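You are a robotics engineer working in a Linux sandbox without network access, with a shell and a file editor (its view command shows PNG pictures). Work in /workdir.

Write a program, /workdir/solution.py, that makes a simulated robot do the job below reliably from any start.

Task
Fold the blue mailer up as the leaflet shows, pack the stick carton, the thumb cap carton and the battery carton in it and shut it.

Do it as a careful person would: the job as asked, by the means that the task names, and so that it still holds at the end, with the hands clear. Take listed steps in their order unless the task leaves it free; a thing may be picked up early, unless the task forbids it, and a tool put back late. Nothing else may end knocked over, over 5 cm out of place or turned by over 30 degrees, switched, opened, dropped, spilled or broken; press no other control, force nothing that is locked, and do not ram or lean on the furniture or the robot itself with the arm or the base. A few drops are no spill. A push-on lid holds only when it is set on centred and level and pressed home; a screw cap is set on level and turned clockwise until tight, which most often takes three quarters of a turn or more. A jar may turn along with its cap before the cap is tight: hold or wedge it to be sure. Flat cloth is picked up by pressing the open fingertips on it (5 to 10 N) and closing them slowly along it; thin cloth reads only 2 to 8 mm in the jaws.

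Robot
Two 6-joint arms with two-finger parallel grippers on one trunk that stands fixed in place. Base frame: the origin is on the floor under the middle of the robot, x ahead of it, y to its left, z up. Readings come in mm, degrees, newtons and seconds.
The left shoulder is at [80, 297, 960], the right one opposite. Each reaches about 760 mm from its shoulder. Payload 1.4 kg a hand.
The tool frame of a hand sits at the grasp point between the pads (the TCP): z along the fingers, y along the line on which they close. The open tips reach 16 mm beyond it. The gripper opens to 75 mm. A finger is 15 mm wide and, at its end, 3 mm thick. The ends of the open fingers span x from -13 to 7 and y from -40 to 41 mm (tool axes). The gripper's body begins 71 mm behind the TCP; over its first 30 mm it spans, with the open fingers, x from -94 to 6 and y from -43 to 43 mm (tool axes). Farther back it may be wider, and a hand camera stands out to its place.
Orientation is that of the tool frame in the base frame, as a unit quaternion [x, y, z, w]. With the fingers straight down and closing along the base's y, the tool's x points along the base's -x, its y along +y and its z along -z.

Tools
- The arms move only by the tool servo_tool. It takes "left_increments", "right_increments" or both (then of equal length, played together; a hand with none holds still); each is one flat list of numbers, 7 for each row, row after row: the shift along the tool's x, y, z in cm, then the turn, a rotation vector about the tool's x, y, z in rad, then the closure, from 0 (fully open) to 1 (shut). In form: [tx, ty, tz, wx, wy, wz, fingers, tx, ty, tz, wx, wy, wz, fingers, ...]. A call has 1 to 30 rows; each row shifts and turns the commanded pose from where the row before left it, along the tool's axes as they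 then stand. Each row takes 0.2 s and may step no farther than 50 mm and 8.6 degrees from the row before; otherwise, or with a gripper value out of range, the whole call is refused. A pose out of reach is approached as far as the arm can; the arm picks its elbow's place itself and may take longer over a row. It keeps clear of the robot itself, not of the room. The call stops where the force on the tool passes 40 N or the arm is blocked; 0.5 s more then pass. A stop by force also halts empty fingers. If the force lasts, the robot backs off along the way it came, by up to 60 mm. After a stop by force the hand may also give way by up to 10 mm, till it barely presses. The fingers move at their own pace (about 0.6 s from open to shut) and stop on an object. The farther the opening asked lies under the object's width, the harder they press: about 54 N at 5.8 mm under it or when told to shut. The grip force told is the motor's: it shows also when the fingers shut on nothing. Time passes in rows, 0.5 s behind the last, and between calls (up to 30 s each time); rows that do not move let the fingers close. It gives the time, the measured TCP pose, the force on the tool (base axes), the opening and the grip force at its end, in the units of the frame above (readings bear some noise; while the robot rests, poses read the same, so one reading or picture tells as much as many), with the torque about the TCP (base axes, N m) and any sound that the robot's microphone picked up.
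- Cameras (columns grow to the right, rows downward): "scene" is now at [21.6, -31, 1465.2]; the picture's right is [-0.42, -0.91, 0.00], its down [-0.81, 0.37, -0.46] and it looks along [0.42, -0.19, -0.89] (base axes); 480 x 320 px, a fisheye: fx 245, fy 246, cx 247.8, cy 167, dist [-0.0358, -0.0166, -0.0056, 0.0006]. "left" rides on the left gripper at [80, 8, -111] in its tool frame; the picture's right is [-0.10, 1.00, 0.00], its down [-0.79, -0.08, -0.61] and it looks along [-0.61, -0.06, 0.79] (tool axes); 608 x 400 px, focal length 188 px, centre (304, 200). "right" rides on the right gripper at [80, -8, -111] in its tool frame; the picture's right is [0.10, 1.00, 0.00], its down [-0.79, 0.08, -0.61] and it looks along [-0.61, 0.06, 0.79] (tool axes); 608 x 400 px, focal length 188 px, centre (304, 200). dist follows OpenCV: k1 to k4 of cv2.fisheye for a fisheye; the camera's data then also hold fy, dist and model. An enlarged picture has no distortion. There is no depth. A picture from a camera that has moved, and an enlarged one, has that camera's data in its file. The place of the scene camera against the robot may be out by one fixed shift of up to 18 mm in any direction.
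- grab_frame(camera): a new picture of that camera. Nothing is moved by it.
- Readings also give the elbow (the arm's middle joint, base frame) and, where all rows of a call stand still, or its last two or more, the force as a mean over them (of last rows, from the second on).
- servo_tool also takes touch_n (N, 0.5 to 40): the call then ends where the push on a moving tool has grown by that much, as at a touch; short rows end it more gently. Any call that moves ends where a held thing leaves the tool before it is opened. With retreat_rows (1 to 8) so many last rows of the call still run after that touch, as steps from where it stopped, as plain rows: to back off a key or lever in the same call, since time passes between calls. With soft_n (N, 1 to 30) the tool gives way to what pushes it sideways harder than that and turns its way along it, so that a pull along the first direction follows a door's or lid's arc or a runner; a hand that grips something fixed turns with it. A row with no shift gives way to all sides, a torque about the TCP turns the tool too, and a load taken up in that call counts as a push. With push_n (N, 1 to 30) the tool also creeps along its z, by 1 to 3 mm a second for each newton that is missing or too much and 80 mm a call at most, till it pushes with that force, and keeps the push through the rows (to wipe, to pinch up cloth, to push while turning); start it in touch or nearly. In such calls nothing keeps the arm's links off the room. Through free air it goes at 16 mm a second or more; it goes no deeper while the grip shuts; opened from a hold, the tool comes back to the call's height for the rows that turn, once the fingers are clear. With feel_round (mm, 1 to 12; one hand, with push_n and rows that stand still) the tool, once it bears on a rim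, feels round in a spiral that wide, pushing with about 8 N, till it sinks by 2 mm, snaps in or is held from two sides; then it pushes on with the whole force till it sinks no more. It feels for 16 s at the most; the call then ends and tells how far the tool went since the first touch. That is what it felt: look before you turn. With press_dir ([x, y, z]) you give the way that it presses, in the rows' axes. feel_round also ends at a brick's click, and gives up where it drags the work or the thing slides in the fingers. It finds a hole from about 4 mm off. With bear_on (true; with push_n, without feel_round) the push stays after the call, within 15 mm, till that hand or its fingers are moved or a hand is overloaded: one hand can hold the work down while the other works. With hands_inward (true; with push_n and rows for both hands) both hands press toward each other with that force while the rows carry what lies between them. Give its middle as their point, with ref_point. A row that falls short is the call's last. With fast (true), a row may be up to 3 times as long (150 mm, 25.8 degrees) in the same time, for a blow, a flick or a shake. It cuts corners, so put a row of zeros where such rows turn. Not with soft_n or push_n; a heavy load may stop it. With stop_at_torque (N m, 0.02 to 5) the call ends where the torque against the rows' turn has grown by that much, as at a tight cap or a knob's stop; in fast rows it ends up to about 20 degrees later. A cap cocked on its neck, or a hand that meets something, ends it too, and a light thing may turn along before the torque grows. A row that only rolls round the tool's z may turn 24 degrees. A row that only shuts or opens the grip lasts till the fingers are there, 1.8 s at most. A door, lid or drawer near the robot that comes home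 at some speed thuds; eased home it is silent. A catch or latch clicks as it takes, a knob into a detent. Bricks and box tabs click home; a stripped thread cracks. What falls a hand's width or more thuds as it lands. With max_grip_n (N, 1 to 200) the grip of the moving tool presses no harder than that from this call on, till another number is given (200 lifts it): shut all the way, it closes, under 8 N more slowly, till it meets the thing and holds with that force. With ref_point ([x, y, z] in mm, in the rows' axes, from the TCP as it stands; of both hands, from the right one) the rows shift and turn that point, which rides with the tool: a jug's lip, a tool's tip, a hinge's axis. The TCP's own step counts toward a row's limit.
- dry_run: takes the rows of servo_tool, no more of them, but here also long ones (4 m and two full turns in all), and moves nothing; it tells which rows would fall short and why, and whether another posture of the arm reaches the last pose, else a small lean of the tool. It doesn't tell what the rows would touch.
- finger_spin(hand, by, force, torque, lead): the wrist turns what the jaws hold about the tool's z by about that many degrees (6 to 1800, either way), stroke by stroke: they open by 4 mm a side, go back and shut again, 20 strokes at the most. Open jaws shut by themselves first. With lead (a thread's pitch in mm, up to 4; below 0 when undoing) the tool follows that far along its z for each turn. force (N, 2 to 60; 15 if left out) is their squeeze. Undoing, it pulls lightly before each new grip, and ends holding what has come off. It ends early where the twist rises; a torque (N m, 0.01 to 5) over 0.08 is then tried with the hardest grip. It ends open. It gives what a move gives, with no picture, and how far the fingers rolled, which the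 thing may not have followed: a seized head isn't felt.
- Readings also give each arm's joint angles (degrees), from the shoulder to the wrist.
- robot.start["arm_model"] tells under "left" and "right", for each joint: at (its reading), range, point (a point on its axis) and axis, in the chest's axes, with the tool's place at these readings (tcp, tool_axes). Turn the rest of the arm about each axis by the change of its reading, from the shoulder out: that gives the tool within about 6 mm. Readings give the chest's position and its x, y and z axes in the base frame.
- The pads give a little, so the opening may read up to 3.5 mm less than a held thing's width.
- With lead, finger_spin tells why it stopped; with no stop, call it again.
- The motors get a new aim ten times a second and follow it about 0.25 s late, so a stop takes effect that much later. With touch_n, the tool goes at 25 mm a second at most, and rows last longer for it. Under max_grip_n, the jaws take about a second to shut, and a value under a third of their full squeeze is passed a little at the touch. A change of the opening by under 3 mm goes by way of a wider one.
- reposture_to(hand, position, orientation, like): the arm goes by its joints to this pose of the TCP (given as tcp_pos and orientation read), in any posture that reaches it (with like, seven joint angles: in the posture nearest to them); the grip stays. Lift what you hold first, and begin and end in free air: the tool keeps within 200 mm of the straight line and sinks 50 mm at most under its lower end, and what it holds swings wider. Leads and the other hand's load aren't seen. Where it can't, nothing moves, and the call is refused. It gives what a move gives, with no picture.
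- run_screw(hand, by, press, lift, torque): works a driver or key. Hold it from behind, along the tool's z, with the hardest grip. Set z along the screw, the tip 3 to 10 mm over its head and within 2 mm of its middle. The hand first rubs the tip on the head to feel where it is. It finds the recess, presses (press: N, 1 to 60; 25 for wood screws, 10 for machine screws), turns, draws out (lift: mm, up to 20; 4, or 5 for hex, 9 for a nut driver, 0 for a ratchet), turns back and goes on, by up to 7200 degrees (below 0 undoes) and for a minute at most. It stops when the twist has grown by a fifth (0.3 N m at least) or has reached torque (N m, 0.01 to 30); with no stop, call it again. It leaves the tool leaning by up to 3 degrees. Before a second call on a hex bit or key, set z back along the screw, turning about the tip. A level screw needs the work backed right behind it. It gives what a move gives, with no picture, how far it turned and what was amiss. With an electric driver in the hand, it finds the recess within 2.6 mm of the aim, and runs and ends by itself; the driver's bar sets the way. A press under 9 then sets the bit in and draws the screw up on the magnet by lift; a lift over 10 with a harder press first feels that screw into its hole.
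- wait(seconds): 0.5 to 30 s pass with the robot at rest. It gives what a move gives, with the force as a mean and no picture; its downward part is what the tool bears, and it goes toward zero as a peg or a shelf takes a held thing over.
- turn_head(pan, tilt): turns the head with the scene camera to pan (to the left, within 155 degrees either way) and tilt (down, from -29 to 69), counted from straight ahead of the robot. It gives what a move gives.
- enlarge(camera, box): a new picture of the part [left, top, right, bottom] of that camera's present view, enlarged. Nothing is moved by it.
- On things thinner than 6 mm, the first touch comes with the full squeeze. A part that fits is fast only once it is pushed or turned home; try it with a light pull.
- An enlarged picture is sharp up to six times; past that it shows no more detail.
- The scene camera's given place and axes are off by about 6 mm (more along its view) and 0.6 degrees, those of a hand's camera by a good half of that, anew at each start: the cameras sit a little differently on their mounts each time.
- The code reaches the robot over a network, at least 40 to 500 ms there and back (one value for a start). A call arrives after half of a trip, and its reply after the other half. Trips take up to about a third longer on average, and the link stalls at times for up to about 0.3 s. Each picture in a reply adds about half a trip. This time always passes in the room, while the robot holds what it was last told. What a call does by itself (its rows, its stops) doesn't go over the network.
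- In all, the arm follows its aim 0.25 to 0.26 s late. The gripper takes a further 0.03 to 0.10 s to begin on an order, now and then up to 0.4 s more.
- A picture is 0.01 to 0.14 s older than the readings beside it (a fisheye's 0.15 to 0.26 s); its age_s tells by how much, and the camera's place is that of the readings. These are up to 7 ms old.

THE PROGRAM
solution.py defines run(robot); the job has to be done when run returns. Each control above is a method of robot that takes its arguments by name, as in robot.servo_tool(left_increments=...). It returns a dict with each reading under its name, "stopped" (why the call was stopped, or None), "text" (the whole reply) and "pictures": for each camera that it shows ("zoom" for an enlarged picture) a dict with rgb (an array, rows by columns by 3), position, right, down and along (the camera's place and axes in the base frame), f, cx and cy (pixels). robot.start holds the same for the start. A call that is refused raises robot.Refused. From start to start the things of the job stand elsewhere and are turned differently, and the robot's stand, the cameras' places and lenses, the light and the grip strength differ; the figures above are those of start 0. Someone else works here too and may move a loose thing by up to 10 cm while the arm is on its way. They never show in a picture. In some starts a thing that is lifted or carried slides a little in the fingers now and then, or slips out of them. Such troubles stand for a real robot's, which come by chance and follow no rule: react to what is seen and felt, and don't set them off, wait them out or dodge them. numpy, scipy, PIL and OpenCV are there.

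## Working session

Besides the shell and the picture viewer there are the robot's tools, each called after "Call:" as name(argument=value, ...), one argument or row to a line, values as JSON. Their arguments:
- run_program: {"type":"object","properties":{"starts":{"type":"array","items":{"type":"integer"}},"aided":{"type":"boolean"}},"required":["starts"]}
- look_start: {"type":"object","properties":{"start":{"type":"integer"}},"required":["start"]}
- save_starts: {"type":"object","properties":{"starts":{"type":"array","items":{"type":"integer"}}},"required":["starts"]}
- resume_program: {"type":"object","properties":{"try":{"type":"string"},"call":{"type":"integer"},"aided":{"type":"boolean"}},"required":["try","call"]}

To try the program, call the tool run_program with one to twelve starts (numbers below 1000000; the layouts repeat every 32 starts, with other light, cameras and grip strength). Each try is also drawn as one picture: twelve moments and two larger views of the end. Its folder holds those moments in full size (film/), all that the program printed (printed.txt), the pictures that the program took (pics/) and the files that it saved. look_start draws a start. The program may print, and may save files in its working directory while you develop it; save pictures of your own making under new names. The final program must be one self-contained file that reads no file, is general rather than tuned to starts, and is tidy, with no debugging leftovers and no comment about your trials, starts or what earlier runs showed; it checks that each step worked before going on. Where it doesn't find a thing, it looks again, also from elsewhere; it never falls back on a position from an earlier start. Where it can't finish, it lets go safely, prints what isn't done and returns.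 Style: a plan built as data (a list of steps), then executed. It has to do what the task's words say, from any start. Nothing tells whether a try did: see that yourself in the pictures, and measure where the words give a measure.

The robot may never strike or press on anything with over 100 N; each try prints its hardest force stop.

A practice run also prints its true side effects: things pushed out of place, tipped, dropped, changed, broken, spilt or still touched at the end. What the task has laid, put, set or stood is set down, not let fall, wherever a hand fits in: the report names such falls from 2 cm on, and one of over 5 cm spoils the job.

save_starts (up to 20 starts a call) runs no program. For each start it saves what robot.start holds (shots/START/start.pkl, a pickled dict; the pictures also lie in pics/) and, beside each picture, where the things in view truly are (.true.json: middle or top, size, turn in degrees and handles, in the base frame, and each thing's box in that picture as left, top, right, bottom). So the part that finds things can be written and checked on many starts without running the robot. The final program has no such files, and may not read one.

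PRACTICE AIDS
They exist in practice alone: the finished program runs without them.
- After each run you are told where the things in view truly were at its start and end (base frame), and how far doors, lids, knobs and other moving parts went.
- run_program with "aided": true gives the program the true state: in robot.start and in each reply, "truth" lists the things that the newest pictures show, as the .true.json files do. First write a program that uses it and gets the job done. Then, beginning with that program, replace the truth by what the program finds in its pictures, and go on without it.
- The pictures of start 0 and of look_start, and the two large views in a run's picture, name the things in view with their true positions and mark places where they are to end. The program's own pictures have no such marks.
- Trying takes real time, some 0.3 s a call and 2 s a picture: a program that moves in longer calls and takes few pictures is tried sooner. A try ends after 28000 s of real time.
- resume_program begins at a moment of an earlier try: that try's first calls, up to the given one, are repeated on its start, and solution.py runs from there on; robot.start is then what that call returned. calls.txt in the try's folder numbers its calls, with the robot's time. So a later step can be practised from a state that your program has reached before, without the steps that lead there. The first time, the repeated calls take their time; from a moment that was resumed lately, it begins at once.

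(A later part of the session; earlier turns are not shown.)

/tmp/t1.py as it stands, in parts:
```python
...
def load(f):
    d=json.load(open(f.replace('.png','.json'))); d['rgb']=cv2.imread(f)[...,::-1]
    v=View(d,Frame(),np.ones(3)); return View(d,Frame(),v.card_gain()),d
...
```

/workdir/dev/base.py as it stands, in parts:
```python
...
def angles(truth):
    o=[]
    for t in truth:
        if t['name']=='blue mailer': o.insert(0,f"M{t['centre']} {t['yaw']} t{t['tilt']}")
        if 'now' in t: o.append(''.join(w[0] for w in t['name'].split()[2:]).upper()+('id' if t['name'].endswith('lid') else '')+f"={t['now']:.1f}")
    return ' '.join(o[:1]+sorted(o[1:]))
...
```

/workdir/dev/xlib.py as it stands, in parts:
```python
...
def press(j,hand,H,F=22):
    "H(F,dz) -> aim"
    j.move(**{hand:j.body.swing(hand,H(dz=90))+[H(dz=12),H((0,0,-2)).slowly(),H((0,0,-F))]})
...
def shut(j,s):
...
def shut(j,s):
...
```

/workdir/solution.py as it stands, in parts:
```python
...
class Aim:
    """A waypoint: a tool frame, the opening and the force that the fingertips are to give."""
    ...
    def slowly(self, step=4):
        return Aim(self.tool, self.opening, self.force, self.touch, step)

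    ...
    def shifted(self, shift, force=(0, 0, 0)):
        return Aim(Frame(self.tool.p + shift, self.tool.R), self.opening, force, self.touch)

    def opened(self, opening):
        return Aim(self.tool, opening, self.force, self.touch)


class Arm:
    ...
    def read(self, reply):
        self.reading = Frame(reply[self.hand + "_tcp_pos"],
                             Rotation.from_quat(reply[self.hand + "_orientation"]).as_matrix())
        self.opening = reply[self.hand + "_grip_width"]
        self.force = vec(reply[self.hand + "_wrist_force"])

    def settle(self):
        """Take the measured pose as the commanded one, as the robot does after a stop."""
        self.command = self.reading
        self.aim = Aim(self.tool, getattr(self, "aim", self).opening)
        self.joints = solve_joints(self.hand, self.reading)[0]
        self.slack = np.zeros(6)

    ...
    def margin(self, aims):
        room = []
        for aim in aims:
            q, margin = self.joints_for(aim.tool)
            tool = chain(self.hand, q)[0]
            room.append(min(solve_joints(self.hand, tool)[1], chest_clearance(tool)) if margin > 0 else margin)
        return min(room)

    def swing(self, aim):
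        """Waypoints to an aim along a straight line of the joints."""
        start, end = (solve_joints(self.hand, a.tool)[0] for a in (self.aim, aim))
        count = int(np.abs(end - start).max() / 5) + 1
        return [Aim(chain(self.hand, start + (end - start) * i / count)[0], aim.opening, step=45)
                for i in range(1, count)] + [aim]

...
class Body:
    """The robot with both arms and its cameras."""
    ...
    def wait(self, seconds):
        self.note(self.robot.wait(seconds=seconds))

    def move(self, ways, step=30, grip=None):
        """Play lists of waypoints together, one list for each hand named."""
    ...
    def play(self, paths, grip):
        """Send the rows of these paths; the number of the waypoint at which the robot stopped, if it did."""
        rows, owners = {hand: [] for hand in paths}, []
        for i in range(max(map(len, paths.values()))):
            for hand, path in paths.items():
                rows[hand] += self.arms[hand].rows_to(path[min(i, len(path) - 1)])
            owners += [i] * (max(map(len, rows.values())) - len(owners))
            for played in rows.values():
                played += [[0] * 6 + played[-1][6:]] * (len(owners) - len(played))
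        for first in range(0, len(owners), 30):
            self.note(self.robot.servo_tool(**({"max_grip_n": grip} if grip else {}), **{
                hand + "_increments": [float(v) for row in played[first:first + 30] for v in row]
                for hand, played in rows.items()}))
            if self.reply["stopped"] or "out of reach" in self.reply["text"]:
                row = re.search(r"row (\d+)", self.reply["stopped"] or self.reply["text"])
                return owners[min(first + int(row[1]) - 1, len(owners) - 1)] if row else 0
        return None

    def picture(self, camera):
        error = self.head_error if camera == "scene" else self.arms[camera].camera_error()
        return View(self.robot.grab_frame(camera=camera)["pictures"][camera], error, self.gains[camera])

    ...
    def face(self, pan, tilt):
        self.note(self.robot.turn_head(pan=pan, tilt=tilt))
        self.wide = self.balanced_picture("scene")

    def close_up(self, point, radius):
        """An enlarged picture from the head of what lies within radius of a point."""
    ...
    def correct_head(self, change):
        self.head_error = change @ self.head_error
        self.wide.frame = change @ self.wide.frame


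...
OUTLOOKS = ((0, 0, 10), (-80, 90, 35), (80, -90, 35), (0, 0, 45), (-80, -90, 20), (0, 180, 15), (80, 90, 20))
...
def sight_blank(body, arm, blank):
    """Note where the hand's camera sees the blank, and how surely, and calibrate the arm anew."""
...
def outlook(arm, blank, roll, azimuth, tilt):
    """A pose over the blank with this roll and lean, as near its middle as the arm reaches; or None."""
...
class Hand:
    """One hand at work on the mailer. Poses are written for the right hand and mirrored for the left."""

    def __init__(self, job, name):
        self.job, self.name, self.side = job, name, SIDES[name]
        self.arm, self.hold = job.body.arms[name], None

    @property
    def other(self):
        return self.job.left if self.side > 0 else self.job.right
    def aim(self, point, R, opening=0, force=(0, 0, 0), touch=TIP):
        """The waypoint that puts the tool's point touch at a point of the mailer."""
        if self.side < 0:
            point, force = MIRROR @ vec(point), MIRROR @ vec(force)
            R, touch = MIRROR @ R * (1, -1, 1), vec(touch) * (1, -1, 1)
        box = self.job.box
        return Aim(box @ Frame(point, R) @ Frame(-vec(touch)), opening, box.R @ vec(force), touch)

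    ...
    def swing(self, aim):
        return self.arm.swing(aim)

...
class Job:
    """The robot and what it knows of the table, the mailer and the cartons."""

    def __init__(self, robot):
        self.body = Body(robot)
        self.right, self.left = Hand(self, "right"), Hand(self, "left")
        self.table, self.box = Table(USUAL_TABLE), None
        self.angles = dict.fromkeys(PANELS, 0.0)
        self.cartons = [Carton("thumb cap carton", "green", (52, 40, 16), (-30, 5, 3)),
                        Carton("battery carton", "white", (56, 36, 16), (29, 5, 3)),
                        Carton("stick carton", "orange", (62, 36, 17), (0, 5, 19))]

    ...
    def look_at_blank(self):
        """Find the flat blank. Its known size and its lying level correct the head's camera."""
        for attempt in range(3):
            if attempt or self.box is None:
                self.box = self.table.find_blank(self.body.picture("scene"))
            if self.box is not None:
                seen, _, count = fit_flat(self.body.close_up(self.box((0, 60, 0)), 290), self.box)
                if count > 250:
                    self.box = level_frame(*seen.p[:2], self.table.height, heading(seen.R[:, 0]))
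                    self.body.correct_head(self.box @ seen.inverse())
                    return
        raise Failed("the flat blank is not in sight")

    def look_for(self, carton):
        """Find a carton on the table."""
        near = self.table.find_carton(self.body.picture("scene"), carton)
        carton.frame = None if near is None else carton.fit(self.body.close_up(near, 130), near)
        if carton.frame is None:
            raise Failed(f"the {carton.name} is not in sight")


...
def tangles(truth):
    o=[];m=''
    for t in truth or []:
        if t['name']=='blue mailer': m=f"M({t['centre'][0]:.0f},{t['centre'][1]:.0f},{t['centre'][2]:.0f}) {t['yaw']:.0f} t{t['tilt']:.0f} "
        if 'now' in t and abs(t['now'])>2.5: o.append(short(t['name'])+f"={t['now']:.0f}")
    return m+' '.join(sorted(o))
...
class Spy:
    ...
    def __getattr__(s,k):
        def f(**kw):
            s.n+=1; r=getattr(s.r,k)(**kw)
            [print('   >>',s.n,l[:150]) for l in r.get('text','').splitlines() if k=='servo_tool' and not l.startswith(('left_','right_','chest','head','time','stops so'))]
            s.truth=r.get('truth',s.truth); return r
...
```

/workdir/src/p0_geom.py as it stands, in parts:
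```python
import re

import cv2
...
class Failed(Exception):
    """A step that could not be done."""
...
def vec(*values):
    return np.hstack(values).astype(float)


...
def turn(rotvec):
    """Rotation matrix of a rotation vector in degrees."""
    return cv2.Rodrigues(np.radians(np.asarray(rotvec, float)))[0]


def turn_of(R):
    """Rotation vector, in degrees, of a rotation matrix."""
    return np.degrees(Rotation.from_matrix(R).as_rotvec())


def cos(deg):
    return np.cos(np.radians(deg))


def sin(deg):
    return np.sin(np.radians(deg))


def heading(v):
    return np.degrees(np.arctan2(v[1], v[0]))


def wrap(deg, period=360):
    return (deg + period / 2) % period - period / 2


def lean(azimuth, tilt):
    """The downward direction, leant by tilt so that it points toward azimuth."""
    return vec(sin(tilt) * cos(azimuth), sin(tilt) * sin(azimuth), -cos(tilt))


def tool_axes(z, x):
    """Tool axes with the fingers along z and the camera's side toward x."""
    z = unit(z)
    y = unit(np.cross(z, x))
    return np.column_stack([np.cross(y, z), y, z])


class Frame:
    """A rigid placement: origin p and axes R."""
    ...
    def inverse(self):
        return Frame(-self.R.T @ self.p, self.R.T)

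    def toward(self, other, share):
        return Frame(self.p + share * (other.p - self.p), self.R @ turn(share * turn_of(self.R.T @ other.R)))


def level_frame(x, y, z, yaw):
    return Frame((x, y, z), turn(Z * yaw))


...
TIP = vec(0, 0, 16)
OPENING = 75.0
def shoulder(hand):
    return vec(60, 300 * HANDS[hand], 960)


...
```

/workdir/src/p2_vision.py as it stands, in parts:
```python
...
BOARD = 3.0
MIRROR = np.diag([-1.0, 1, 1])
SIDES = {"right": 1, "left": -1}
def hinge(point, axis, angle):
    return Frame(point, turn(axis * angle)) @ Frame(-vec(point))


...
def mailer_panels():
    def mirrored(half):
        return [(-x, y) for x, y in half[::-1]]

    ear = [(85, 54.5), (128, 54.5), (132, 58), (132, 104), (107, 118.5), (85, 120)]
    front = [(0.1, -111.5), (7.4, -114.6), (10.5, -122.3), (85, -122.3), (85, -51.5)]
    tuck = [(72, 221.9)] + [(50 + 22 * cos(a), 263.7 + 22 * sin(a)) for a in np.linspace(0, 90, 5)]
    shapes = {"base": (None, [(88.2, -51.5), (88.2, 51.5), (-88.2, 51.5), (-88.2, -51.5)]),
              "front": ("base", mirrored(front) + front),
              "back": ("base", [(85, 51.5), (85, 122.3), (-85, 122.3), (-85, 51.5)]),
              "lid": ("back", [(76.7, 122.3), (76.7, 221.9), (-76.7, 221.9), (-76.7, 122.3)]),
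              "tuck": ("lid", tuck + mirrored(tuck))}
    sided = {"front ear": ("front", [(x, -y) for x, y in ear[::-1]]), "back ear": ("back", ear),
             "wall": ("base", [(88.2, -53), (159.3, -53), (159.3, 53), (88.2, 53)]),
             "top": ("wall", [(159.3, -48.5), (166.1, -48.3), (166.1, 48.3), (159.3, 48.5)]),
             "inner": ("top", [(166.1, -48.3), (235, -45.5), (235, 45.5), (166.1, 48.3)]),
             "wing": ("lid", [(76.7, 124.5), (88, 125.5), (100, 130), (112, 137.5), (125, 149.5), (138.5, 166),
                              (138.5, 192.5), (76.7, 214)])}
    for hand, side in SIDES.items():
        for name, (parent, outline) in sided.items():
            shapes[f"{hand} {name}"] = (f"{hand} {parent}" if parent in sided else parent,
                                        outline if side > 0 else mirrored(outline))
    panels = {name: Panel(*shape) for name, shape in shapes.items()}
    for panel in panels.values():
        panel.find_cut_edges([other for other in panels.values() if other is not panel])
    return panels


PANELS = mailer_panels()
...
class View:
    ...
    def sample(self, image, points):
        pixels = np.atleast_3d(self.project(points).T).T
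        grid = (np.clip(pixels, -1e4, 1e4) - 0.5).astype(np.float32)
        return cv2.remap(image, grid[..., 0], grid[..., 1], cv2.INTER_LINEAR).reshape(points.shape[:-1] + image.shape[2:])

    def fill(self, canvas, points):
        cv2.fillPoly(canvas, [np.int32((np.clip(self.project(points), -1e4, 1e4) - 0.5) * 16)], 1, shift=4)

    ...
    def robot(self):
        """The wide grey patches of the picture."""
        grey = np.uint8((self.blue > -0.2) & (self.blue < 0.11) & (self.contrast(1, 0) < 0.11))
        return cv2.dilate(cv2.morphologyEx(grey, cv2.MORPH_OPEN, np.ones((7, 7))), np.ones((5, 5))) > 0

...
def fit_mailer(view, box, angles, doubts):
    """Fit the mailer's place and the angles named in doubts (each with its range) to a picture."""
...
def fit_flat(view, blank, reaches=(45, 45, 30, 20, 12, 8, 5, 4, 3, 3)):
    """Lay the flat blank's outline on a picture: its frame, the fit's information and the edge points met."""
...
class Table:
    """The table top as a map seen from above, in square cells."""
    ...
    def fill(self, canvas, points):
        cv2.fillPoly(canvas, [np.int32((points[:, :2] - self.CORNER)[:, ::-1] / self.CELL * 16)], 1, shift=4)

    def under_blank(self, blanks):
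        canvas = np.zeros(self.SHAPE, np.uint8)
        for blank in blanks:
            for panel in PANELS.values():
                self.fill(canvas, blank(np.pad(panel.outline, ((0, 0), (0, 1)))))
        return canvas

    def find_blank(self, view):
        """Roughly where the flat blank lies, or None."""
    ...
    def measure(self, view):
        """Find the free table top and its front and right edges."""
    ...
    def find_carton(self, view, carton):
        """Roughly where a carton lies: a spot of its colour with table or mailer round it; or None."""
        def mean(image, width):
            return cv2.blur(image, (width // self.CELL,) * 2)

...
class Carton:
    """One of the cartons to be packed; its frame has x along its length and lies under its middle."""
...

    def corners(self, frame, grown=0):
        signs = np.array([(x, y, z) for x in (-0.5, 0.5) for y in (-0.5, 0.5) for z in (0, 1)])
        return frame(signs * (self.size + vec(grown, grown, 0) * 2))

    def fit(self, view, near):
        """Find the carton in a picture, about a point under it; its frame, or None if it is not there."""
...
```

```bash
cd /workdir; cat > src/p4_job.py <<'E'
# ------------------------------------------------------- hands at the work

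ALONG, ACROSS = tool_axes(-Z, X), tool_axes(-Z, -Y)
HEEL = vec(7, 0, 16)
STILL = np.zeros(3)
FULL_GRIP = 200


def turned(R, **angles):
    """Tool axes turned about the mailer's axes, one after the other."""
    for axis, angle in angles.items():
        R = turn(np.eye(3)["xyz".index(axis)] * angle) @ R
    return R


class Hold:
    """A way of holding the mailer down: a pinch on a panel this thick or, with no thickness, a press."""

    def __init__(self, point, R, force, opening, thickness=0, touch=TIP, way=((0, 0, 100), (0, 0, 12))):
        self.point, self.R, self.force, self.touch = vec(point), R, force, vec(touch)
        self.opening, self.thickness, self.way = opening, thickness, [vec(shift) for shift in way]


class Hand:
    """One hand at work on the mailer. Poses are written for the right hand and mirrored for the left."""

    def __init__(self, job, name):
        self.job, self.name, self.side = job, name, SIDES[name]
        self.arm, self.hold, self.anchor = job.body.arms[name], None, None

    @property
    def other(self):
        return self.job.left if self.side > 0 else self.job.right

    def aim(self, point, R, opening=0, force=STILL, touch=TIP):
        """The waypoint that puts the tool's point touch at a point of the mailer."""
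        if self.side < 0:
            point, force = MIRROR @ vec(point), MIRROR @ vec(force)
            R, touch = MIRROR @ R * (1, -1, 1), vec(touch) * (1, -1, 1)
        box = self.anchor or self.job.box
        return Aim(box @ Frame(point, R) @ Frame(-vec(touch)), opening, box.R @ vec(force), touch)

    def go(self, aims, step=30, grip=None):
        self.job.body.move({self.name: aims}, step, grip)

    def reach(self, aims):
        """These waypoints, with a swing through the air to the first."""
        return self.arm.swing(aims[0]) + aims[1:]

    def miss(self):
        """How far the fingertips are from where they are to be, in the axes that poses are written in."""
        aim = self.arm.aim
        return (self.arm.tool(aim.touch) - aim.tool(aim.touch)) @ self.job.box.R * (self.side, 1, 1)

    def parking(self):
        return self.arm.swing(Aim(Frame((270, -400 * self.side, 970), tool_axes(-Z, -X))))

    def park(self):
        self.release()
        self.go(self.parking())

    def holding(self, force=0, shift=STILL, opening=None, roll=0):
        hold = self.hold
        if opening is None:
            opening = 0 if hold.thickness else hold.opening
        return self.aim(hold.point + shift, turned(hold.R, y=roll), opening, -force * Z, hold.touch)

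    def pinches(self, thickness=BOARD):
        return thickness - 2.2 < self.arm.opening < thickness + 2.5

    def begin(self, hold):
        self.hold, self.anchor = hold, self.job.box

    def take(self, hold):
        """Take this hold, unless the hand has it, and bear down."""
        if self.hold is not hold:
            self.release()
            self.begin(hold)
            way = self.reach([self.holding(0, shift, hold.opening) for shift in hold.way])
            if hold.thickness:
                way += [self.holding(opening=hold.opening).slowly(10)]
                way += [self.holding(opening=width) for width in (25, 12, 0, 0, 0)]
            else:
                way += [self.holding(2).slowly(), self.holding(5)]
            self.go(way, grip=FULL_GRIP)
        self.bear_down()

    def bear_down(self):
        if self.hold.thickness and not self.pinches(self.hold.thickness):
            self.release()
            raise Failed("the fingers have not got the card")
        self.go([self.holding(self.hold.force)])
        if not self.hold.thickness and self.miss()[2] < -9:
            self.release()
            raise Failed("the fingertips have slid off the card")

    def release(self):
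        if self.hold:
            opening = self.hold.thickness + 22 if self.hold.thickness else None
            way = [self.holding()] * 2 + [self.holding(opening=opening)] * 3 * bool(opening)
            way += [self.holding(0, shift, opening) for shift in self.hold.way[::-1]]
            self.hold = self.anchor = None
            self.go(way, grip=FULL_GRIP)

    def follow(self, box):
        """Tie the hold to where the mailer is seen, keeping the spot of the panel that the fingers are on."""
        self.anchor = box
        aim = self.holding()
        offset = (self.arm.tool(aim.touch) - aim.tool(aim.touch)) * (1, 1, 0)
        if self.hold.thickness:
            offset -= aim.tool.R[:, 1] * (offset @ aim.tool.R[:, 1])
        self.anchor = Frame(box.p + offset, box.R)

    def back_off(self):
        """After a step that went wrong: open a little, draw back along the fingers and rise."""
        self.hold = self.anchor = None
        self.arm.settle()
        tool = self.arm.aim.tool
        here = Aim(tool, min(OPENING, self.arm.opening + 14))
        back = here.shifted(-50 * tool.R[:, 2])
        self.go([here] * 3 + [back.slowly(12), back.shifted(Z * 70)], grip=FULL_GRIP)


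class Job:
    """The robot and what it knows of the table, the mailer and the cartons."""

    def __init__(self, robot):
        self.body = Body(robot)
        self.right, self.left = Hand(self, "right"), Hand(self, "left")
        self.hands = (self.right, self.left)
        self.table, self.box, self.home = Table(USUAL_TABLE), None, STILL
        self.angles = dict.fromkeys(PANELS, 0.0)
        self.cartons = [Carton("thumb cap carton", "green", (52, 40, 16), (-30, 3, 3)),
                        Carton("battery carton", "white", (56, 36, 16), (29, 3, 3)),
                        Carton("stick carton", "orange", (62, 36, 17), (0, 3, 19))]

    def together(self, way, step=30):
        self.body.move({hand.name: way(hand) for hand in self.hands}, step)

    def station(self, x, y, from_front, from_right):
        """A place for the mailer: this far from the robot, or as much farther as the table's edges ask for."""
        return level_frame(max(x + self.home[0], self.table.front + from_front),
                           max(y + self.home[1], self.table.right + from_right), self.table.height, -90)

    def is_at(self, station, reach, angle):
        return (np.linalg.norm(self.box.p - station.p) < reach
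                and abs(turn_of(self.box.R @ station.R.T)[2]) < angle)

    def look_at_blank(self):
        """Find the flat blank. Its known size and its lying level correct the head's camera."""
        for attempt in range(3):
            if attempt or self.box is None:
                self.box = self.table.find_blank(self.body.picture("scene"))
            if self.box is not None:
                seen, _, count = fit_flat(self.body.close_up(self.box((0, 60, 0)), 290), self.box)
                if count > 250:
                    self.box = level_frame(*seen.p[:2], self.table.height, heading(seen.R[:, 0]))
                    self.body.correct_head(self.box @ seen.inverse())
                    return
        raise Failed("the flat blank is not in sight")

    def look(self, doubts=()):
        """See where the mailer stands and how the panels named in doubts, each with its range, are folded."""
        view = self.body.close_up(self.box((0, 40, 40)), 250)
        self.box, self.angles, misfit = fit_mailer(view, self.box, self.angles, dict(doubts))
        for hand in self.hands:
            if hand.hold:
                hand.follow(self.box)
        return misfit

    def look_for(self, carton):
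        """Find a carton on the table."""
        near = self.table.find_carton(self.body.picture("scene"), carton)
        carton.frame = None if near is None else carton.fit(self.body.close_up(near, 130), near)
        if carton.frame is None:
            raise Failed(f"the {carton.name} is not in sight")


USUAL_TABLE = 740.0


E
cat > src/p5_flat.py <<'E'
# ---------------------------------------------------- looking and laying out

def flat_station(job):
    return job.station(372, 50, 62, 205)


def tilt_station(job):
    return job.station(352, 60, -20, 205)


def front_station(job):
    return job.station(392, 50, 55, 205)


def work_station(job):
    return job.station(392, 15, 55, 150)


def survey(job):
    job.together(Hand.parking)
    job.body.face(3, 62)
    job.look_at_blank()
    job.table.measure(job.body.picture("scene"))


def calibrate_hands(job, outlooks):
    """Let each hand's camera see the blank from several poses."""
    for hand in job.hands:
        for pose in outlooks:
            aim = outlook(hand.arm, job.box, *pose)
            if aim:
                hand.go(hand.reach([aim, aim]))
                sight_blank(job.body, hand.arm, job.box)
        hand.park()
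    job.home = np.mean([hand.arm.tool.p - hand.arm.reading.p for hand in job.hands], axis=0)


def calibrated(job):
    """The blank has stayed where it was, and both hands have seen it."""
    before = job.box
    job.look_at_blank()
    if not job.is_at(before, 3, 1):
        for hand in job.hands:
            hand.arm.sightings = [seen for seen in hand.arm.sightings if seen[0] is not before]
        return False
    return all(sum(seen[0] is before for seen in hand.arm.sightings) >= 2 for hand in job.hands)


def slide_blank(job):
    """Press a fingertip of each hand on the blank, and slide and turn it toward its place, stroke by stroke."""
    goal = flat_station(job)
    for _ in range(7):
        if job.is_at(goal, 12, 3):
            return
        start = job.box
        end = start.toward(goal, min(1, 50 / (abs(turn_of(goal.R @ start.R.T)[2]) + 1e-6)))
        middle = start.toward(end, 0.5)

        def touching(hand, share, force=0, up=0, pull=0):
            spot = middle.inverse()(middle((0, 30, BOARD)) - 100 * hand.side * Y)
            point, way = start.toward(end, share)(spot) + up * Z, end(spot) - start(spot)
            out = (point - shoulder(hand.name)) * (1, 1, 0)
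            R = tool_axes(lean(heading(out), np.interp(np.linalg.norm(out), (300, 650), (5, 42))), -out)
            push = pull * way / max(10, np.linalg.norm(way)) - force * Z
            return Aim(Frame(point, R) @ Frame(-HEEL), 0, push, HEEL)

        job.together(lambda hand: hand.reach([touching(hand, 0, up=70), touching(hand, 0, up=12)])
                     + [touching(hand, 0, 1).slowly()] + [touching(hand, 0, 7)] * 2)
        job.together(lambda hand: [touching(hand, share, 7, pull=3) for share in np.linspace(0, 1, 8)]
                     + [touching(hand, 1, 7, pull=3), touching(hand, 1, 7), touching(hand, 1)], step=12)
        job.together(lambda hand: [touching(hand, 1, up=10), touching(hand, 1, up=70)])
        job.together(Hand.parking)
        job.box = end
        job.look_at_blank()


# ----------------------------------------------------------------- cartons

PAD = vec(0, 0, 9)
CARTON_GRIP = 20


def carton_grip(frame, pitch, opening=0, up=0):
    """The fingers across a carton, the hand leaning by pitch toward the carton's +x end."""
    return Aim(frame @ Frame((0, 0, 12 + up), turned(ALONG, y=pitch)) @ Frame(-PAD), opening, touch=PAD)


def pitches(arm, frame, up):
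    """The leans at which the arm reaches a carton that lies so, and can raise it."""
    return [pitch for pitch in range(-10, 50, 5)
            if arm.margin([carton_grip(frame, pitch), carton_grip(frame, pitch, up=up)]) > 5]


def choose_grip(arm, carton, places, up):
    """From which end and with which lean to take a carton, at which of the places and how to set it down."""
    takes = [(end, pitch) for end in (0, 180) for pitch in pitches(arm, carton.frame @ Frame(R=turn(Z * end)), 60)]
    for place, allowed in places:
        puts = [pitch for pitch in pitches(arm, place, up) if allowed[0] <= pitch <= allowed[1]] if takes else []
        options = [(3 * abs(put - pitch) + abs(pitch - 20), end, pitch, put) for end, pitch in takes for put in puts
                   if abs(put - pitch) <= 15]
        if options:
            return (place, *min(options)[1:])
    return None


def pick_up(job, carton, end, pitch):
    hand = job.right

    def grip(opening, up=0):
        return carton_grip(carton.frame @ Frame(R=turn(Z * end)), pitch, opening, up)

    wide = carton.size[1] + 26
    hand.go(hand.reach([grip(wide, 60)] * 2), grip=FULL_GRIP)
    seen = carton.fit(job.body.picture(hand.name), carton.frame.p)
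    if seen is None or np.linalg.norm(seen.p - carton.frame.p) > 15:
        raise Failed(f"the {carton.name} is not where it was")
    carton.frame = level_frame(*seen.p, heading(carton.frame.R[:, 0])
                               + wrap(heading(seen.R[:, 0]) - heading(carton.frame.R[:, 0]), 180))
    hand.go([grip(wide, 25), grip(wide).slowly(8)])
    hand.go([grip(0)] * 6 + [grip(0, 40).slowly(15)], grip=CARTON_GRIP)
    check_held(hand, carton)


def check_held(hand, carton):
    if abs(hand.arm.opening - carton.size[1]) > 6:
        raise Failed(f"the {carton.name} is not in the fingers")


def work_area(job):
    """The cells of the table that the blank or a low hand will pass over."""
    stations = [job.box, flat_station(job), tilt_station(job), front_station(job)]
    area = job.table.under_blank([a.toward(b, share) for a, b in zip(stations, stations[1:])
                                  for share in np.linspace(0, 1, 30)])
    for station in stations[1:] + [work_station(job)]:
        job.table.fill(area, station([(0, -110, 0), (340, -110, 0), (340, 85, 0), (0, 85, 0)]))
    job.table.fill(area, work_station(job)([(0, 0, 0), (125, 0, 0), (125, 200, 0), (0, 200, 0)]))
    return cv2.dilate(area, cv2.getStructuringElement(cv2.MORPH_ELLIPSE, (7, 7)))


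def overlaps(job, area, carton, frame, grown=(0, 0)):
    return job.table.sample(area, frame(carton.footprint(grown))).any()


def free_places(job, area, carton, others):
    """Places on the table for a carton, out of the work's way, the nearest to the right shoulder first."""
    taken = np.zeros_like(area)
    for other, frame in others:
        job.table.fill(taken, frame(other.outline((8, 8))))
    off_limits = area | 1 - job.table.top
    spots = [vec(x, y, job.table.height) for x in np.arange(job.table.front + 40, 720, 8)
             for y in np.arange(job.table.right + 26, job.table.right + 200, 12)]
    for spot in sorted(spots, key=lambda spot: np.linalg.norm(spot - shoulder("right"))):
        frame = level_frame(*spot, 180)
        if not overlaps(job, off_limits, carton, frame) and not overlaps(job, taken, carton, frame, (0, 14)):
            yield frame, (-10, 45)


def plan_clearing(job):
    """Moves that take the cartons out of the work's way, in the order that keeps them nearest."""
    area, plans = work_area(job), []
    misplaced = [carton for carton in job.cartons if overlaps(job, area, carton, carton.frame)]
    for order in itertools.permutations(misplaced):
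        frames, moves = {carton: carton.frame for carton in job.cartons}, []
        for carton in order:
            del frames[carton]
            grip = choose_grip(job.right.arm, carton, free_places(job, area, carton, frames.items()), 40)
            frames[carton] = grip[0] if grip else carton.frame
            moves += [(carton, *grip)] if grip else []
        plans.append((-len(moves), max([0] + [move[1].p[0] for move in moves]), moves))
    return min(plans, key=lambda plan: plan[:2])[2]


def clear_cartons(job):
    hand = job.right
    for carton in job.cartons:
        job.look_for(carton)
    for carton, place, end, pitch, put in plan_clearing(job):
        pick_up(job, carton, end, pitch)
        hand.go(hand.reach([carton_grip(place, put, up=45)]))
        check_held(hand, carton)
        rest = 0.5 * carton.size[0] * sin(abs(put - pitch))
        down = carton_grip(place, put, up=rest)
        hand.go([down.shifted(Z * 10), down.slowly(), down.shifted(STILL, -Z)])
        hand.go([down.opened(carton.size[1] + 14)] * 3 + [carton_grip(place, put, carton.size[1] + 14, 50)],
                grip=FULL_GRIP)
    hand.park()


def cartons_clear(job):
    area = cv2.erode(work_area(job), np.ones((5, 5)))
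    for carton in job.cartons:
        job.look_for(carton)
    return not any(overlaps(job, area, carton, carton.frame) for carton in job.cartons)


def pack(job, carton):
    """Set a carton down on its bed in the box."""
    hand = job.right
    job.look_for(carton)
    job.look()
    bed = job.box @ Frame(carton.bed)
    grip = choose_grip(hand.arm, carton, [(bed, (15, 30))], 100)
    if grip is None:
        raise Failed(f"the {carton.name} is out of reach")
    _, end, pitch, put = grip
    pick_up(job, carton, end, pitch)
    over = carton_grip(bed, put, up=92 - carton.bed[2])
    hand.go(hand.reach([over.shifted(job.box.R @ vec(150, -10, -10))]) + [over])
    check_held(hand, carton)
    down, wide = carton_grip(bed, put, up=2), carton.size[1] + 7
    hand.go([down.shifted(Z * 15).slowly(12), down.slowly()])
    hand.go([down.opened(wide)] * 3 + [over.opened(wide).slowly(12), over.opened(wide).shifted(job.box.R @ X * 150)],
            grip=FULL_GRIP)


def packed(job, carton):
    """The carton is seen on the box's floor, clear of where the lid's wings come down."""
    bed = job.box(carton.bed)
    seen = carton.fit(job.body.close_up(bed, 130), bed)
    return seen is not None and (np.abs(job.box.inverse()(carton.corners(seen))[:, :2]) < (74, 50)).all()


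E
cat > src/p6_fold.py <<'E'
# ------------------------------------------------------- folding the mailer

ON_BACK = Hold((58, 106, 3), turned(ALONG, y=33), 20, 14, touch=HEEL)
BEHIND_CREASE = Hold((58, 116, 3), turned(ALONG, y=30, x=1.5), 22, OPENING, touch=(7, 37.5, 16),
                     way=((0, 0, 90), (0, 0, 12)))
ON_SIDE = Hold((158, 0, 3), turned(ALONG, y=38), 22, 70, touch=(6, 0, 15))
ON_RIM = Hold((83, -22, 74), turned(ACROSS, x=22, y=24), 20, 0, touch=HEEL, way=((28, 0, 70), (10, 0, 25), (3, 0, 8)))
FRONT_TOP = Hold((40, -53, 71.5), turned(ALONG, y=28), 3, 40, BOARD, touch=(0, 1.5, -6), way=((0, 0, 90), (0, 0, 40)))
FRONT_END = Hold((66, -51.5, 50), turned(ALONG, y=40), 12, 40, BOARD, way=((90, -15, 110), (0, 0, 70), (0, 0, 35)))
FRONT_CORNER = Hold((66, -51.5, 54), turned(ALONG, y=53), 18, 36, BOARD, way=((100, 0, 60), (25, 0, 42), (0, 0, 30)))
BACK_EAR = Hold((85, 26.5, 39.5), turned(ACROSS, x=42), 15, 36, BOARD, way=((0, -60, 67),))
SIDE_WALL = Hold((84.8, -3, 38), turned(ACROSS, x=30), 14, 40, 9.5, way=((80, -40, 110), (0, -20, 70), (0, 0, 40)))


def springs(angle):
    """The part (in radians) of a first bend by this angle that a crease springs back by."""
    return np.radians(min(angle, 0.44 * angle + 5.5))


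def lid_frame(lid):
    return hinge((0, 51.5, 1.5), X, 90) @ hinge((0, 122.3, 1.5), X, lid)


def tuck_frame(lid, tuck):
    return lid_frame(lid) @ hinge((0, 221.9, 1.5), X, tuck)


def carry_mailer(job, hand, station, doubts=()):
    """Move the mailer over the table by the panel that the hand pinches."""
    for _ in range(3):
        if job.is_at(station, 10, 3):
            break
        way = [hand.holding(), hand.holding(0, 8 * Z)]
        hand.anchor, job.box = station @ job.box.inverse() @ hand.anchor, station
        hand.go(way + [hand.holding(0, 8 * Z).slowly(12), hand.holding(3).slowly()])
        job.look(doubts)
    hand.bear_down()


def lift_front(job):
    """One fingertip on the front crease, the other pad at the wall's edge: tip the hand to raise the wall."""
    hand = job.left

    def span(angle, opening, force=0, width=OPENING, up=0):
        return hand.aim((30, -53.5, BOARD + up), turned(ALONG, y=30, x=-angle), opening, -force * Z,
                        (7, -width / 2, 16))

    start = -2.7
    hand.go(hand.reach([span(0, OPENING, up=70), span(0, OPENING, up=12)])
            + [span(start, OPENING, 2).slowly(), span(start, OPENING, 6)], grip=FULL_GRIP)
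    for width in (70, 64):
        hand.go([span(start, 0, 7, width)] * 7, grip=7)
        width = max(hand.arm.opening, width - 8)
        hand.go([span(angle, 0, 11, width) for angle in (start, *range(0, 51, 5))])
        hand.go([span(angle, OPENING, 6) for angle in (50, 50, *range(50, -1, -5), 0)])
        start = 0
    hand.go([span(0, OPENING), span(0, OPENING, up=70)], grip=FULL_GRIP)
    hand.park()
    job.angles["front"] = 30
    job.look({"front": (0, 70)})


def catch_front(job):
    """Push the raised front wall upright with one pad, and pinch it."""
    hand, first = job.left, job.angles["front"] - 7

    def behind(angle, opening=56, force=0, shift=STILL):
        edge = vec(40, -53 - 70 * cos(angle), 1.5 + 70 * sin(angle))
        return hand.aim(edge + shift, FRONT_TOP.R, opening, force * Y, (0, max(opening, 3) / 2, -6))

    job.right.take(ON_BACK)
    hand.begin(FRONT_TOP)
    hand.go(hand.reach([behind(first, shift=(0, -10, 60)), behind(first, shift=-10 * Y)])
            + [behind(first).slowly(), behind(first + 1, force=2)]
            + [behind(angle, force=4) for angle in np.arange(first + 4, 90, 4)]
            + [behind(90, opening, 3) for opening in (56, 40, 30, 20, 10, 0, 0, 0)], grip=FULL_GRIP)
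    hand.bear_down()
    job.angles["front"] = 88
    job.right.release()
    job.look()


def fold_back(job):
    """Hold the back wall down and turn the base over it by the front wall; set the base down again."""
    hand, holder = job.left, job.right

    def tilted(tilt, pitch, force):
        top = vec(40, 51.5 - 103 * cos(tilt), 1.5 + 103 * sin(tilt)) + turn(X * pitch) @ vec(0, -1.5, 70)
        return hand.aim(top, turned(FRONT_TOP.R, x=pitch), 0, force, FRONT_TOP.touch)

    def bending(tilt, onto_crease=0):
        bend = springs(tilt) + np.radians(np.interp(tilt, (0, 50, 90, 150), (-42, 8, 25, 45)))
        push = 0.5 + 2.72 * bend + np.interp(tilt, (130, 155), (0, 4))
        return tilted(tilt, np.interp(tilt, (80, 135), (0, -3)),
                      turn(-X * tilt) @ vec(0, onto_crease, push))

    carry_mailer(job, hand, tilt_station(job))
    holder.take(BEHIND_CREASE)
    hand.go([bending(tilt) for tilt in range(5, 121, 5)] + [bending(120, 8)] * 2)
    way = [holder.holding(0, shift) for shift in (STILL, STILL, 8 * Z, (50, 45, 28), (180, 55, 128), (290, -60, 178))]
    holder.hold = holder.anchor = None
    holder.go(way)
    hand.go([bending(tilt, 7) for tilt in range(125, 146, 5)])
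    job.body.wait(30)
    hand.go([tilted(tilt, np.interp(tilt, (0, 20, 60, 100, 140), (10, 28, 42, 40, 0)),
                    -Z * np.interp(tilt, (40, 70, 100, 140), (4, 3, 2, 6))) for tilt in range(140, -1, -5)]
            + [hand.holding(6)])
    job.angles["back"] = 65
    job.look({"back": (0, 95)})


def overfold_front(job):
    """Bend the front wall far inward, so that it stays upright; pinch it again by its end."""
    hand = job.left

    def pushing(angle, force=0, opening=30, gap=0):
        up, out = vec(0, -cos(angle), sin(angle)), vec(0, -sin(angle), -cos(angle))
        drag = np.interp(angle, (90, 110, 140), (1, 2, 0)) * (force > 3)
        return hand.aim(vec(30, -51.5, 1.5) + 53 * up + (1.5 + gap) * out, FRONT_TOP.R, opening,
                        -force * out - drag * up, (5, opening / 2, 16))

    def effort(angle):
        return 5.3 * min(springs(angle), np.radians(angle - 48)) + np.interp(angle, (125, 155), (0, 9))

    carry_mailer(job, hand, front_station(job), {"back": (40, 95)})
    job.right.take(ON_SIDE)
    hand.begin(FRONT_END)
    hand.go([pushing(90, 2, 0)] * 2 + [pushing(90, 3, opening) for opening in (15, 30, 30)]
            + [pushing(angle, effort(angle)) for angle in range(95, 156, 5)])
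    job.body.wait(15)
    hand.go([pushing(angle, (angle - 90) / 10) for angle in range(150, 89, -10)] + [pushing(90, gap=13)]
            + [hand.holding(opening=30).slowly(12)] + [hand.holding(opening=width) for width in (20, 10, 0, 0, 0)])
    hand.bear_down()
    job.right.release()
    job.angles.update({"right front ear": -20, "left front ear": -20})
    carry_mailer(job, hand, work_station(job), {"back": (40, 95), "right front ear": (-40, 10),
                                                "left front ear": (-40, 10)})


def fold_ear(job, hand, wall):
    """Push an ear far inward with the shut fingers while the other hand holds the front wall."""
    end, name = (1 if wall == "back" else -1), f"{hand.name} {wall} ear"

    def pushing(angle, force=0, gap=0, shift=STILL):
        along, out = vec(cos(angle), -end * sin(angle), 0), vec(sin(angle), end * cos(angle), 0)
        if wall == "back":
            R = turned(ACROSS, y=52, z=np.interp(angle, (-30, 60, 150), (0, -8, -35)))
            gap += np.interp(angle, (0, 90, 150), (8, 3, 7))
        else:
            R = turned(ALONG, y=45, z=np.interp(angle, (0, 90, 150), (-32, -15, 8)))
            gap += np.interp(angle, (0, 90, 150), (6, 6, 8))
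        slope = turn(X * end * (job.angles[wall] - 90))
        return hand.aim(vec(85, 51.5 * end, 1.5) + slope @ (20 * Z + 35 * along + gap * out) + shift, R, 0,
                        -force * slope @ out)

    hand.other.take(FRONT_END)
    if hand.hold:
        hand.release()
        job.look({"back": (40, 95)})
    first, last = -5, 153 if wall == "back" else 145
    hand.go(hand.reach([pushing(first, gap=14, shift=(50, 0, 35)), pushing(first, gap=14), pushing(first)])
            + [pushing(angle, 0.5 + 2.9 * springs(angle - first)) for angle in range(first + 5, last + 1, 5)])
    job.body.wait(4)
    hand.go([pushing(angle, (angle - 90) / 20) for angle in range(last - 5, 89, -10)]
            + [pushing(85, gap=15), pushing(85, gap=15, shift=(50, 0, 70))])
    job.angles[name] = 85
    job.look({name: (-30, 120), "back": (40, 95)})


def raise_back(job):
    """Pinch the left back ear and pull the back wall upright by it."""
    hand, first = job.left, job.angles["back"]

    def by_ear(wall, opening=0, force=0, back=0):
        slope = hinge((0, 51.5, 1.5), X, wall - 90)
        R = slope.R @ BACK_EAR.R
        return hand.aim(slope(BACK_EAR.point) - back * R[:, 2], R, opening, -force * Z)

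    job.right.take(FRONT_END)
    hand.begin(BACK_EAR)
    hand.go(hand.reach([by_ear(first, 36, back=70), by_ear(first, 36, back=40)]) + [by_ear(first, 36).slowly(10)]
            + [by_ear(first, opening) for opening in (25, 12, 0, 0, 0)], grip=FULL_GRIP)
    hand.go([by_ear(wall, force=(wall - first) / 4) for wall in np.linspace(first, 90, 6)])
    hand.bear_down()
    job.right.release()
    job.angles.update({"back": 88, "left back ear": 90})
    job.look({"back": (50, 100), "front": (60, 100)})


def side_axes(pitch):
    return turned(ACROSS, x=25 + np.interp(pitch, (0, 50), (5, 0)), y=pitch)


def astride(hand, pitch, width, height, force=(-3, 0, -2), opening=None):
    """The fingers astride the side wall, this far apart, the outer pad on its outside."""
    return hand.aim((89.7, 0, height), side_axes(pitch), width if opening is None else opening, force,
                    (0, -width / 2, 16))


def roll_side(job, hand, hold):
    """Get under the side flap, raise the outer wall and roll the inner wall down over the ears."""
    holder = hand.other

    def under(point, pitch=55, opening=0, force=STILL):
        return hand.aim(vec(point) - 3 * Y, side_axes(pitch), opening, force, (0, opening / 2, 16))

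    def curling(wall, inner, radius, pitch, opening=0):
        def way(angle):
            return vec(cos(angle), 0, sin(angle))
        point = vec(88.2, 0, 1.5) + 71.1 * way(wall) + 6.8 * way(wall + inner / 2) + radius * way(wall + inner)
        return under(point + 5 * way(wall + inner - 90), pitch, opening, 1.5 * way(wall + inner + 90))

    holder.take(hold)
    if hand.hold:
        hand.release()
        job.look()
    job.body.move({holder.name: [holder.holding(), holder.holding(0, 28 * Z, roll=3).slowly(8)],
                   hand.name: hand.reach([under((275, -10, 70))])})
    hand.go([under((265, -10, 16)), under((260, -10, 10)).slowly(), under((205, -5, 12)).slowly(8)])
    holder.go([holder.holding(0, 5 * Z).slowly(8), holder.holding().slowly(), holder.holding(14)])
    job.angles.update({f"{hand.name} wall": 5, f"{hand.name} top": 2, f"{hand.name} inner": 2})
    job.look({f"{hand.name} wall": (0, 20)})
    hand.go([curling(*pose) for pose in ((8, 35, 45, 55), (20, 42, 45, 55), (38, 50, 42, 52), (55, 55, 40, 50),
                                         (60, 56, 40, 50, 30), (65, 58, 40, 50, 60), (78, 60, 38, 50, 60))]
            + [astride(hand, *pose) for pose in ((50, 60, 52), (40, 58, 42), (25, 49, 38), (10, 38, 28), (3, 34, 22),
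                                                 (0, 34, 12, (-1, 0, -3)))], step=12)
    lock_side(job, hand)


def lock_side(job, hand):
    """Squeeze the double wall, draw the inner wall down and press on the top till the tab clicks into its slot."""
    def on_top(height, force=0, y=-10):
        return hand.aim((84, y, height), turned(ALONG, y=10, x=18), 0, -force * Z)

    hand.go([astride(hand, 0, width, 20, -X) for width in (26, 18)] + [astride(hand, 0, 12, 20, STILL, 0)] * 5
            + [astride(hand, 0, 10, 20, STILL, 13)] * 3, grip=26)
    hand.go([astride(hand, 0, 10, 24, STILL, opening) for opening in (13, 0, 0, 0, 0, 0)]
            + [astride(hand, 0, 10, height, -force * Z, 0)
               for height, force in ((22, 5), (18, 10), (14, 14), (11, 16), (10, 16), (10, 16))], grip=6)
    hand.go([astride(hand, 0, 10, 13, STILL, opening) for opening in (0, 25, 25, 25, 25)]
            + [astride(hand, 0, 10, 100, STILL, 25).shifted(job.box.R @ Y * -25)], grip=FULL_GRIP)
    hand.go([on_top(100, y=-25), on_top(86), on_top(75, 2).slowly()] + [on_top(75, 27)] * 3
            + [on_top(75), on_top(110)])
    job.angles.update({f"{hand.name} {panel}": 90 for panel in ("wall", "top", "inner", "front ear", "back ear")})


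def stand_free(job):
    job.right.release()
    job.together(Hand.parking)
    job.look({"lid": (-30, 40)})


def fold_tuck(job):
    """Pinch the tuck flap and bend it far over, the lid leaning back."""
    hand, first = job.right, job.angles["lid"]

    def by_tuck(lid, tuck, opening=0, back=0, force=0):
        frame, slant = tuck_frame(lid, tuck), np.interp(tuck, (0, 100), (60, 80))
        R = tool_axes((-cos(slant), -sin(slant), 0), X)
        return hand.aim(frame(vec(38, 254.9, 1.5) - back * R[:, 2]), frame.R @ R, opening,
                        force * vec(0, cos(lid), sin(lid)))

    def bending(tuck):
        lid = np.interp(tuck, (0, 40, 130), (first, -8, -42))
        return by_tuck(lid, tuck, force=2.4 * springs(tuck) + 2.8 * springs(-lid))

    job.left.take(FRONT_CORNER)
    job.look()
    hand.go(hand.reach([by_tuck(first, 0, 40, 55).shifted(job.box.R @ X * 20), by_tuck(first, 0, 40, 45)])
            + [by_tuck(first, 0, 40).slowly(10)] + [by_tuck(first, 0, opening) for opening in (25, 12, 0, 0, 0)],
            grip=FULL_GRIP)
    if not hand.pinches():
        raise Failed("the fingers have not got the tuck flap")
    hand.go([bending(tuck) for tuck in range(5, 131, 5)])
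    job.body.wait(15)
    hand.go([by_tuck(*angles) for angles in np.linspace((-42, 130), (14, 66), 12)]
            + [by_tuck(4, 66, opening) for opening in (0, 30, 30, 30)] + [by_tuck(4, 66, 30, 50)])
    job.angles["tuck"] = 68
    job.look({"tuck": (0, 100), "lid": (-30, 40)})


def fold_wing(job, hand):
    """Push a wing of the lid round with one pad and squeeze it against the lid."""
    def pushing(angle, force=0, gap=0, shift=STILL):
        along, out = vec(cos(angle), -sin(angle), 0), vec(sin(angle), cos(angle), 0)
        gap += np.interp(angle, (0, 30, 90, 120), (9, 4, 1.5, 1.5))
        point = vec(76.7, 51.5, 103) + np.interp(angle, (90, 150), (38, 34)) * along + gap * out + shift
        opening = min(np.interp(angle, (20, 80), (10, 56)), np.interp(angle, (90, 115), (90, 53.5)) - point[1])
        R = turned(ALONG, y=64, z=np.interp(angle, (0, 110), (-8, -3)))
        return hand.aim(point, R, opening if angle > 80 else np.interp(angle, (20, 80), (10, 56)), -force * out,
                        (0, opening / 2 if angle > 80 else np.interp(angle, (20, 80), (10, 56)) / 2, 16))

    def effort(angle):
        return 0.5 + 3.75 * springs(angle) * np.interp(angle, (100, 135), (1, 0.4))

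    hand.other.take(FRONT_CORNER)
    if hand.hold:
        hand.release()
        job.look()
    hand.go(hand.reach([pushing(0, gap=18, shift=(50, 0, 70)), pushing(0, gap=18, shift=40 * X), pushing(0, gap=18)])
            + [pushing(angle, effort(angle) * (angle > 0)) for angle in range(0, 91, 5)], grip=FULL_GRIP)
    hand.go([pushing(angle, effort(angle)) for angle in range(95, 161, 5)], step=12)
    job.body.wait(6)
    hand.go([pushing(angle) for angle in range(150, 89, -10)] + [pushing(88, gap=25), pushing(88, gap=70)])
    name = f"{hand.name} wing"
    job.angles[name] = 92
    job.look({name: (0, 120), "lid": (-30, 40)})


def shut_lid(job):
    """Span lid and tuck flap, bring them over with the flap squeezed in, and press the lid down."""
    hand, lid, tuck = job.right, job.angles["lid"], job.angles["tuck"]

    def spanning(lid, tuck, opening=None, force=0, pull=0, up=0, pitch=None):
        front, rear = tuck_frame(lid, tuck)((20, 261.9, 0)), lid_frame(lid)((20, 190.3, 0))
        on_lid = pitch is not None
        pitch = pitch if on_lid else heading((rear - front)[1:])
        opening = opening or np.linalg.norm(rear - front)
        R = turned(ALONG, y=np.interp(pitch, (-50, -20, 10), (65, 54, 36)), x=pitch,
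                   z=np.interp(pitch, (-50, -10), (-15, 0)))
        away = turn(X * pitch) @ Z
        return hand.aim((rear if on_lid else (front + rear) / 2) + up * away, R, opening,
                        -force * away - pull * vec(0, cos(lid), sin(lid)), (7, -opening / 2 * on_lid, 16))

    job.left.take(ON_RIM)
    if hand.hold:
        hand.release()
    job.look({"lid": (-30, 40), "tuck": (40, 100)})
    lid, tuck = job.angles["lid"], job.angles["tuck"]
    hand.go(hand.reach([spanning(lid, tuck, OPENING, up=up).shifted(job.box.R @ X * aside)
                        for up, aside in ((10, 100), (14, 50), (8, 0))])
            + [spanning(lid, tuck, OPENING).slowly(8), spanning(lid, tuck)], grip=FULL_GRIP)
    hand.go([spanning(*angles, force=1.5, pull=1) for angles in np.linspace((lid, tuck + 4), (40, 100), 10)]
            + [spanning(42, angle, force=1.5, pull=1) for angle in (104, 108, 112, 116, 120, 120, 120)]
            + [spanning(angle, 120, force=1.5, pull=1.5) for angle in range(45, 61, 3)], step=12)
    hand.go([spanning(62, 105, opening, 3, pitch=pitch) for opening, pitch in ((55, 18), (65, 8), (OPENING, 0))]
            + [spanning(angle, 100, OPENING, 5, pitch=0).slowly(6) for angle in range(66, 91, 4)]
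            + [spanning(90, 90, OPENING, 14, pitch=0)] * 3)
    job.body.wait(10)
    job.lid_gap = hand.miss()[2]
    hand.go([spanning(90, 90, OPENING, up=up, pitch=0) for up in (0, 100)])
    job.angles.update({"lid": 90, "tuck": 90, "right wing": 90, "left wing": 90})
    job.left.release()
    job.together(Hand.parking)


E
cat > src/p7_plan.py <<'E'
# ---------------------------------------------------------------- the plan

ATTEMPTS = 3


class Step:
    """One step of the plan: what to do and, unless the action checks itself, how to tell that it worked."""

    def __init__(self, name, action, check=lambda: True):
        self.name, self.action, self.check = name, action, check


def make_plan(job):
    right, left = job.right, job.left

    def step(name, action, *arguments, check=lambda: True):
        return Step(name, lambda: action(job, *arguments), check)

    def folded(panel, least):
        return lambda: job.angles[panel] >= least

    return [
        step("find the blank", survey),
        step("calibrate the hands", calibrate_hands, OUTLOOKS[:4], check=lambda: calibrated(job)),
        step("clear the cartons away", clear_cartons, check=lambda: cartons_clear(job)),
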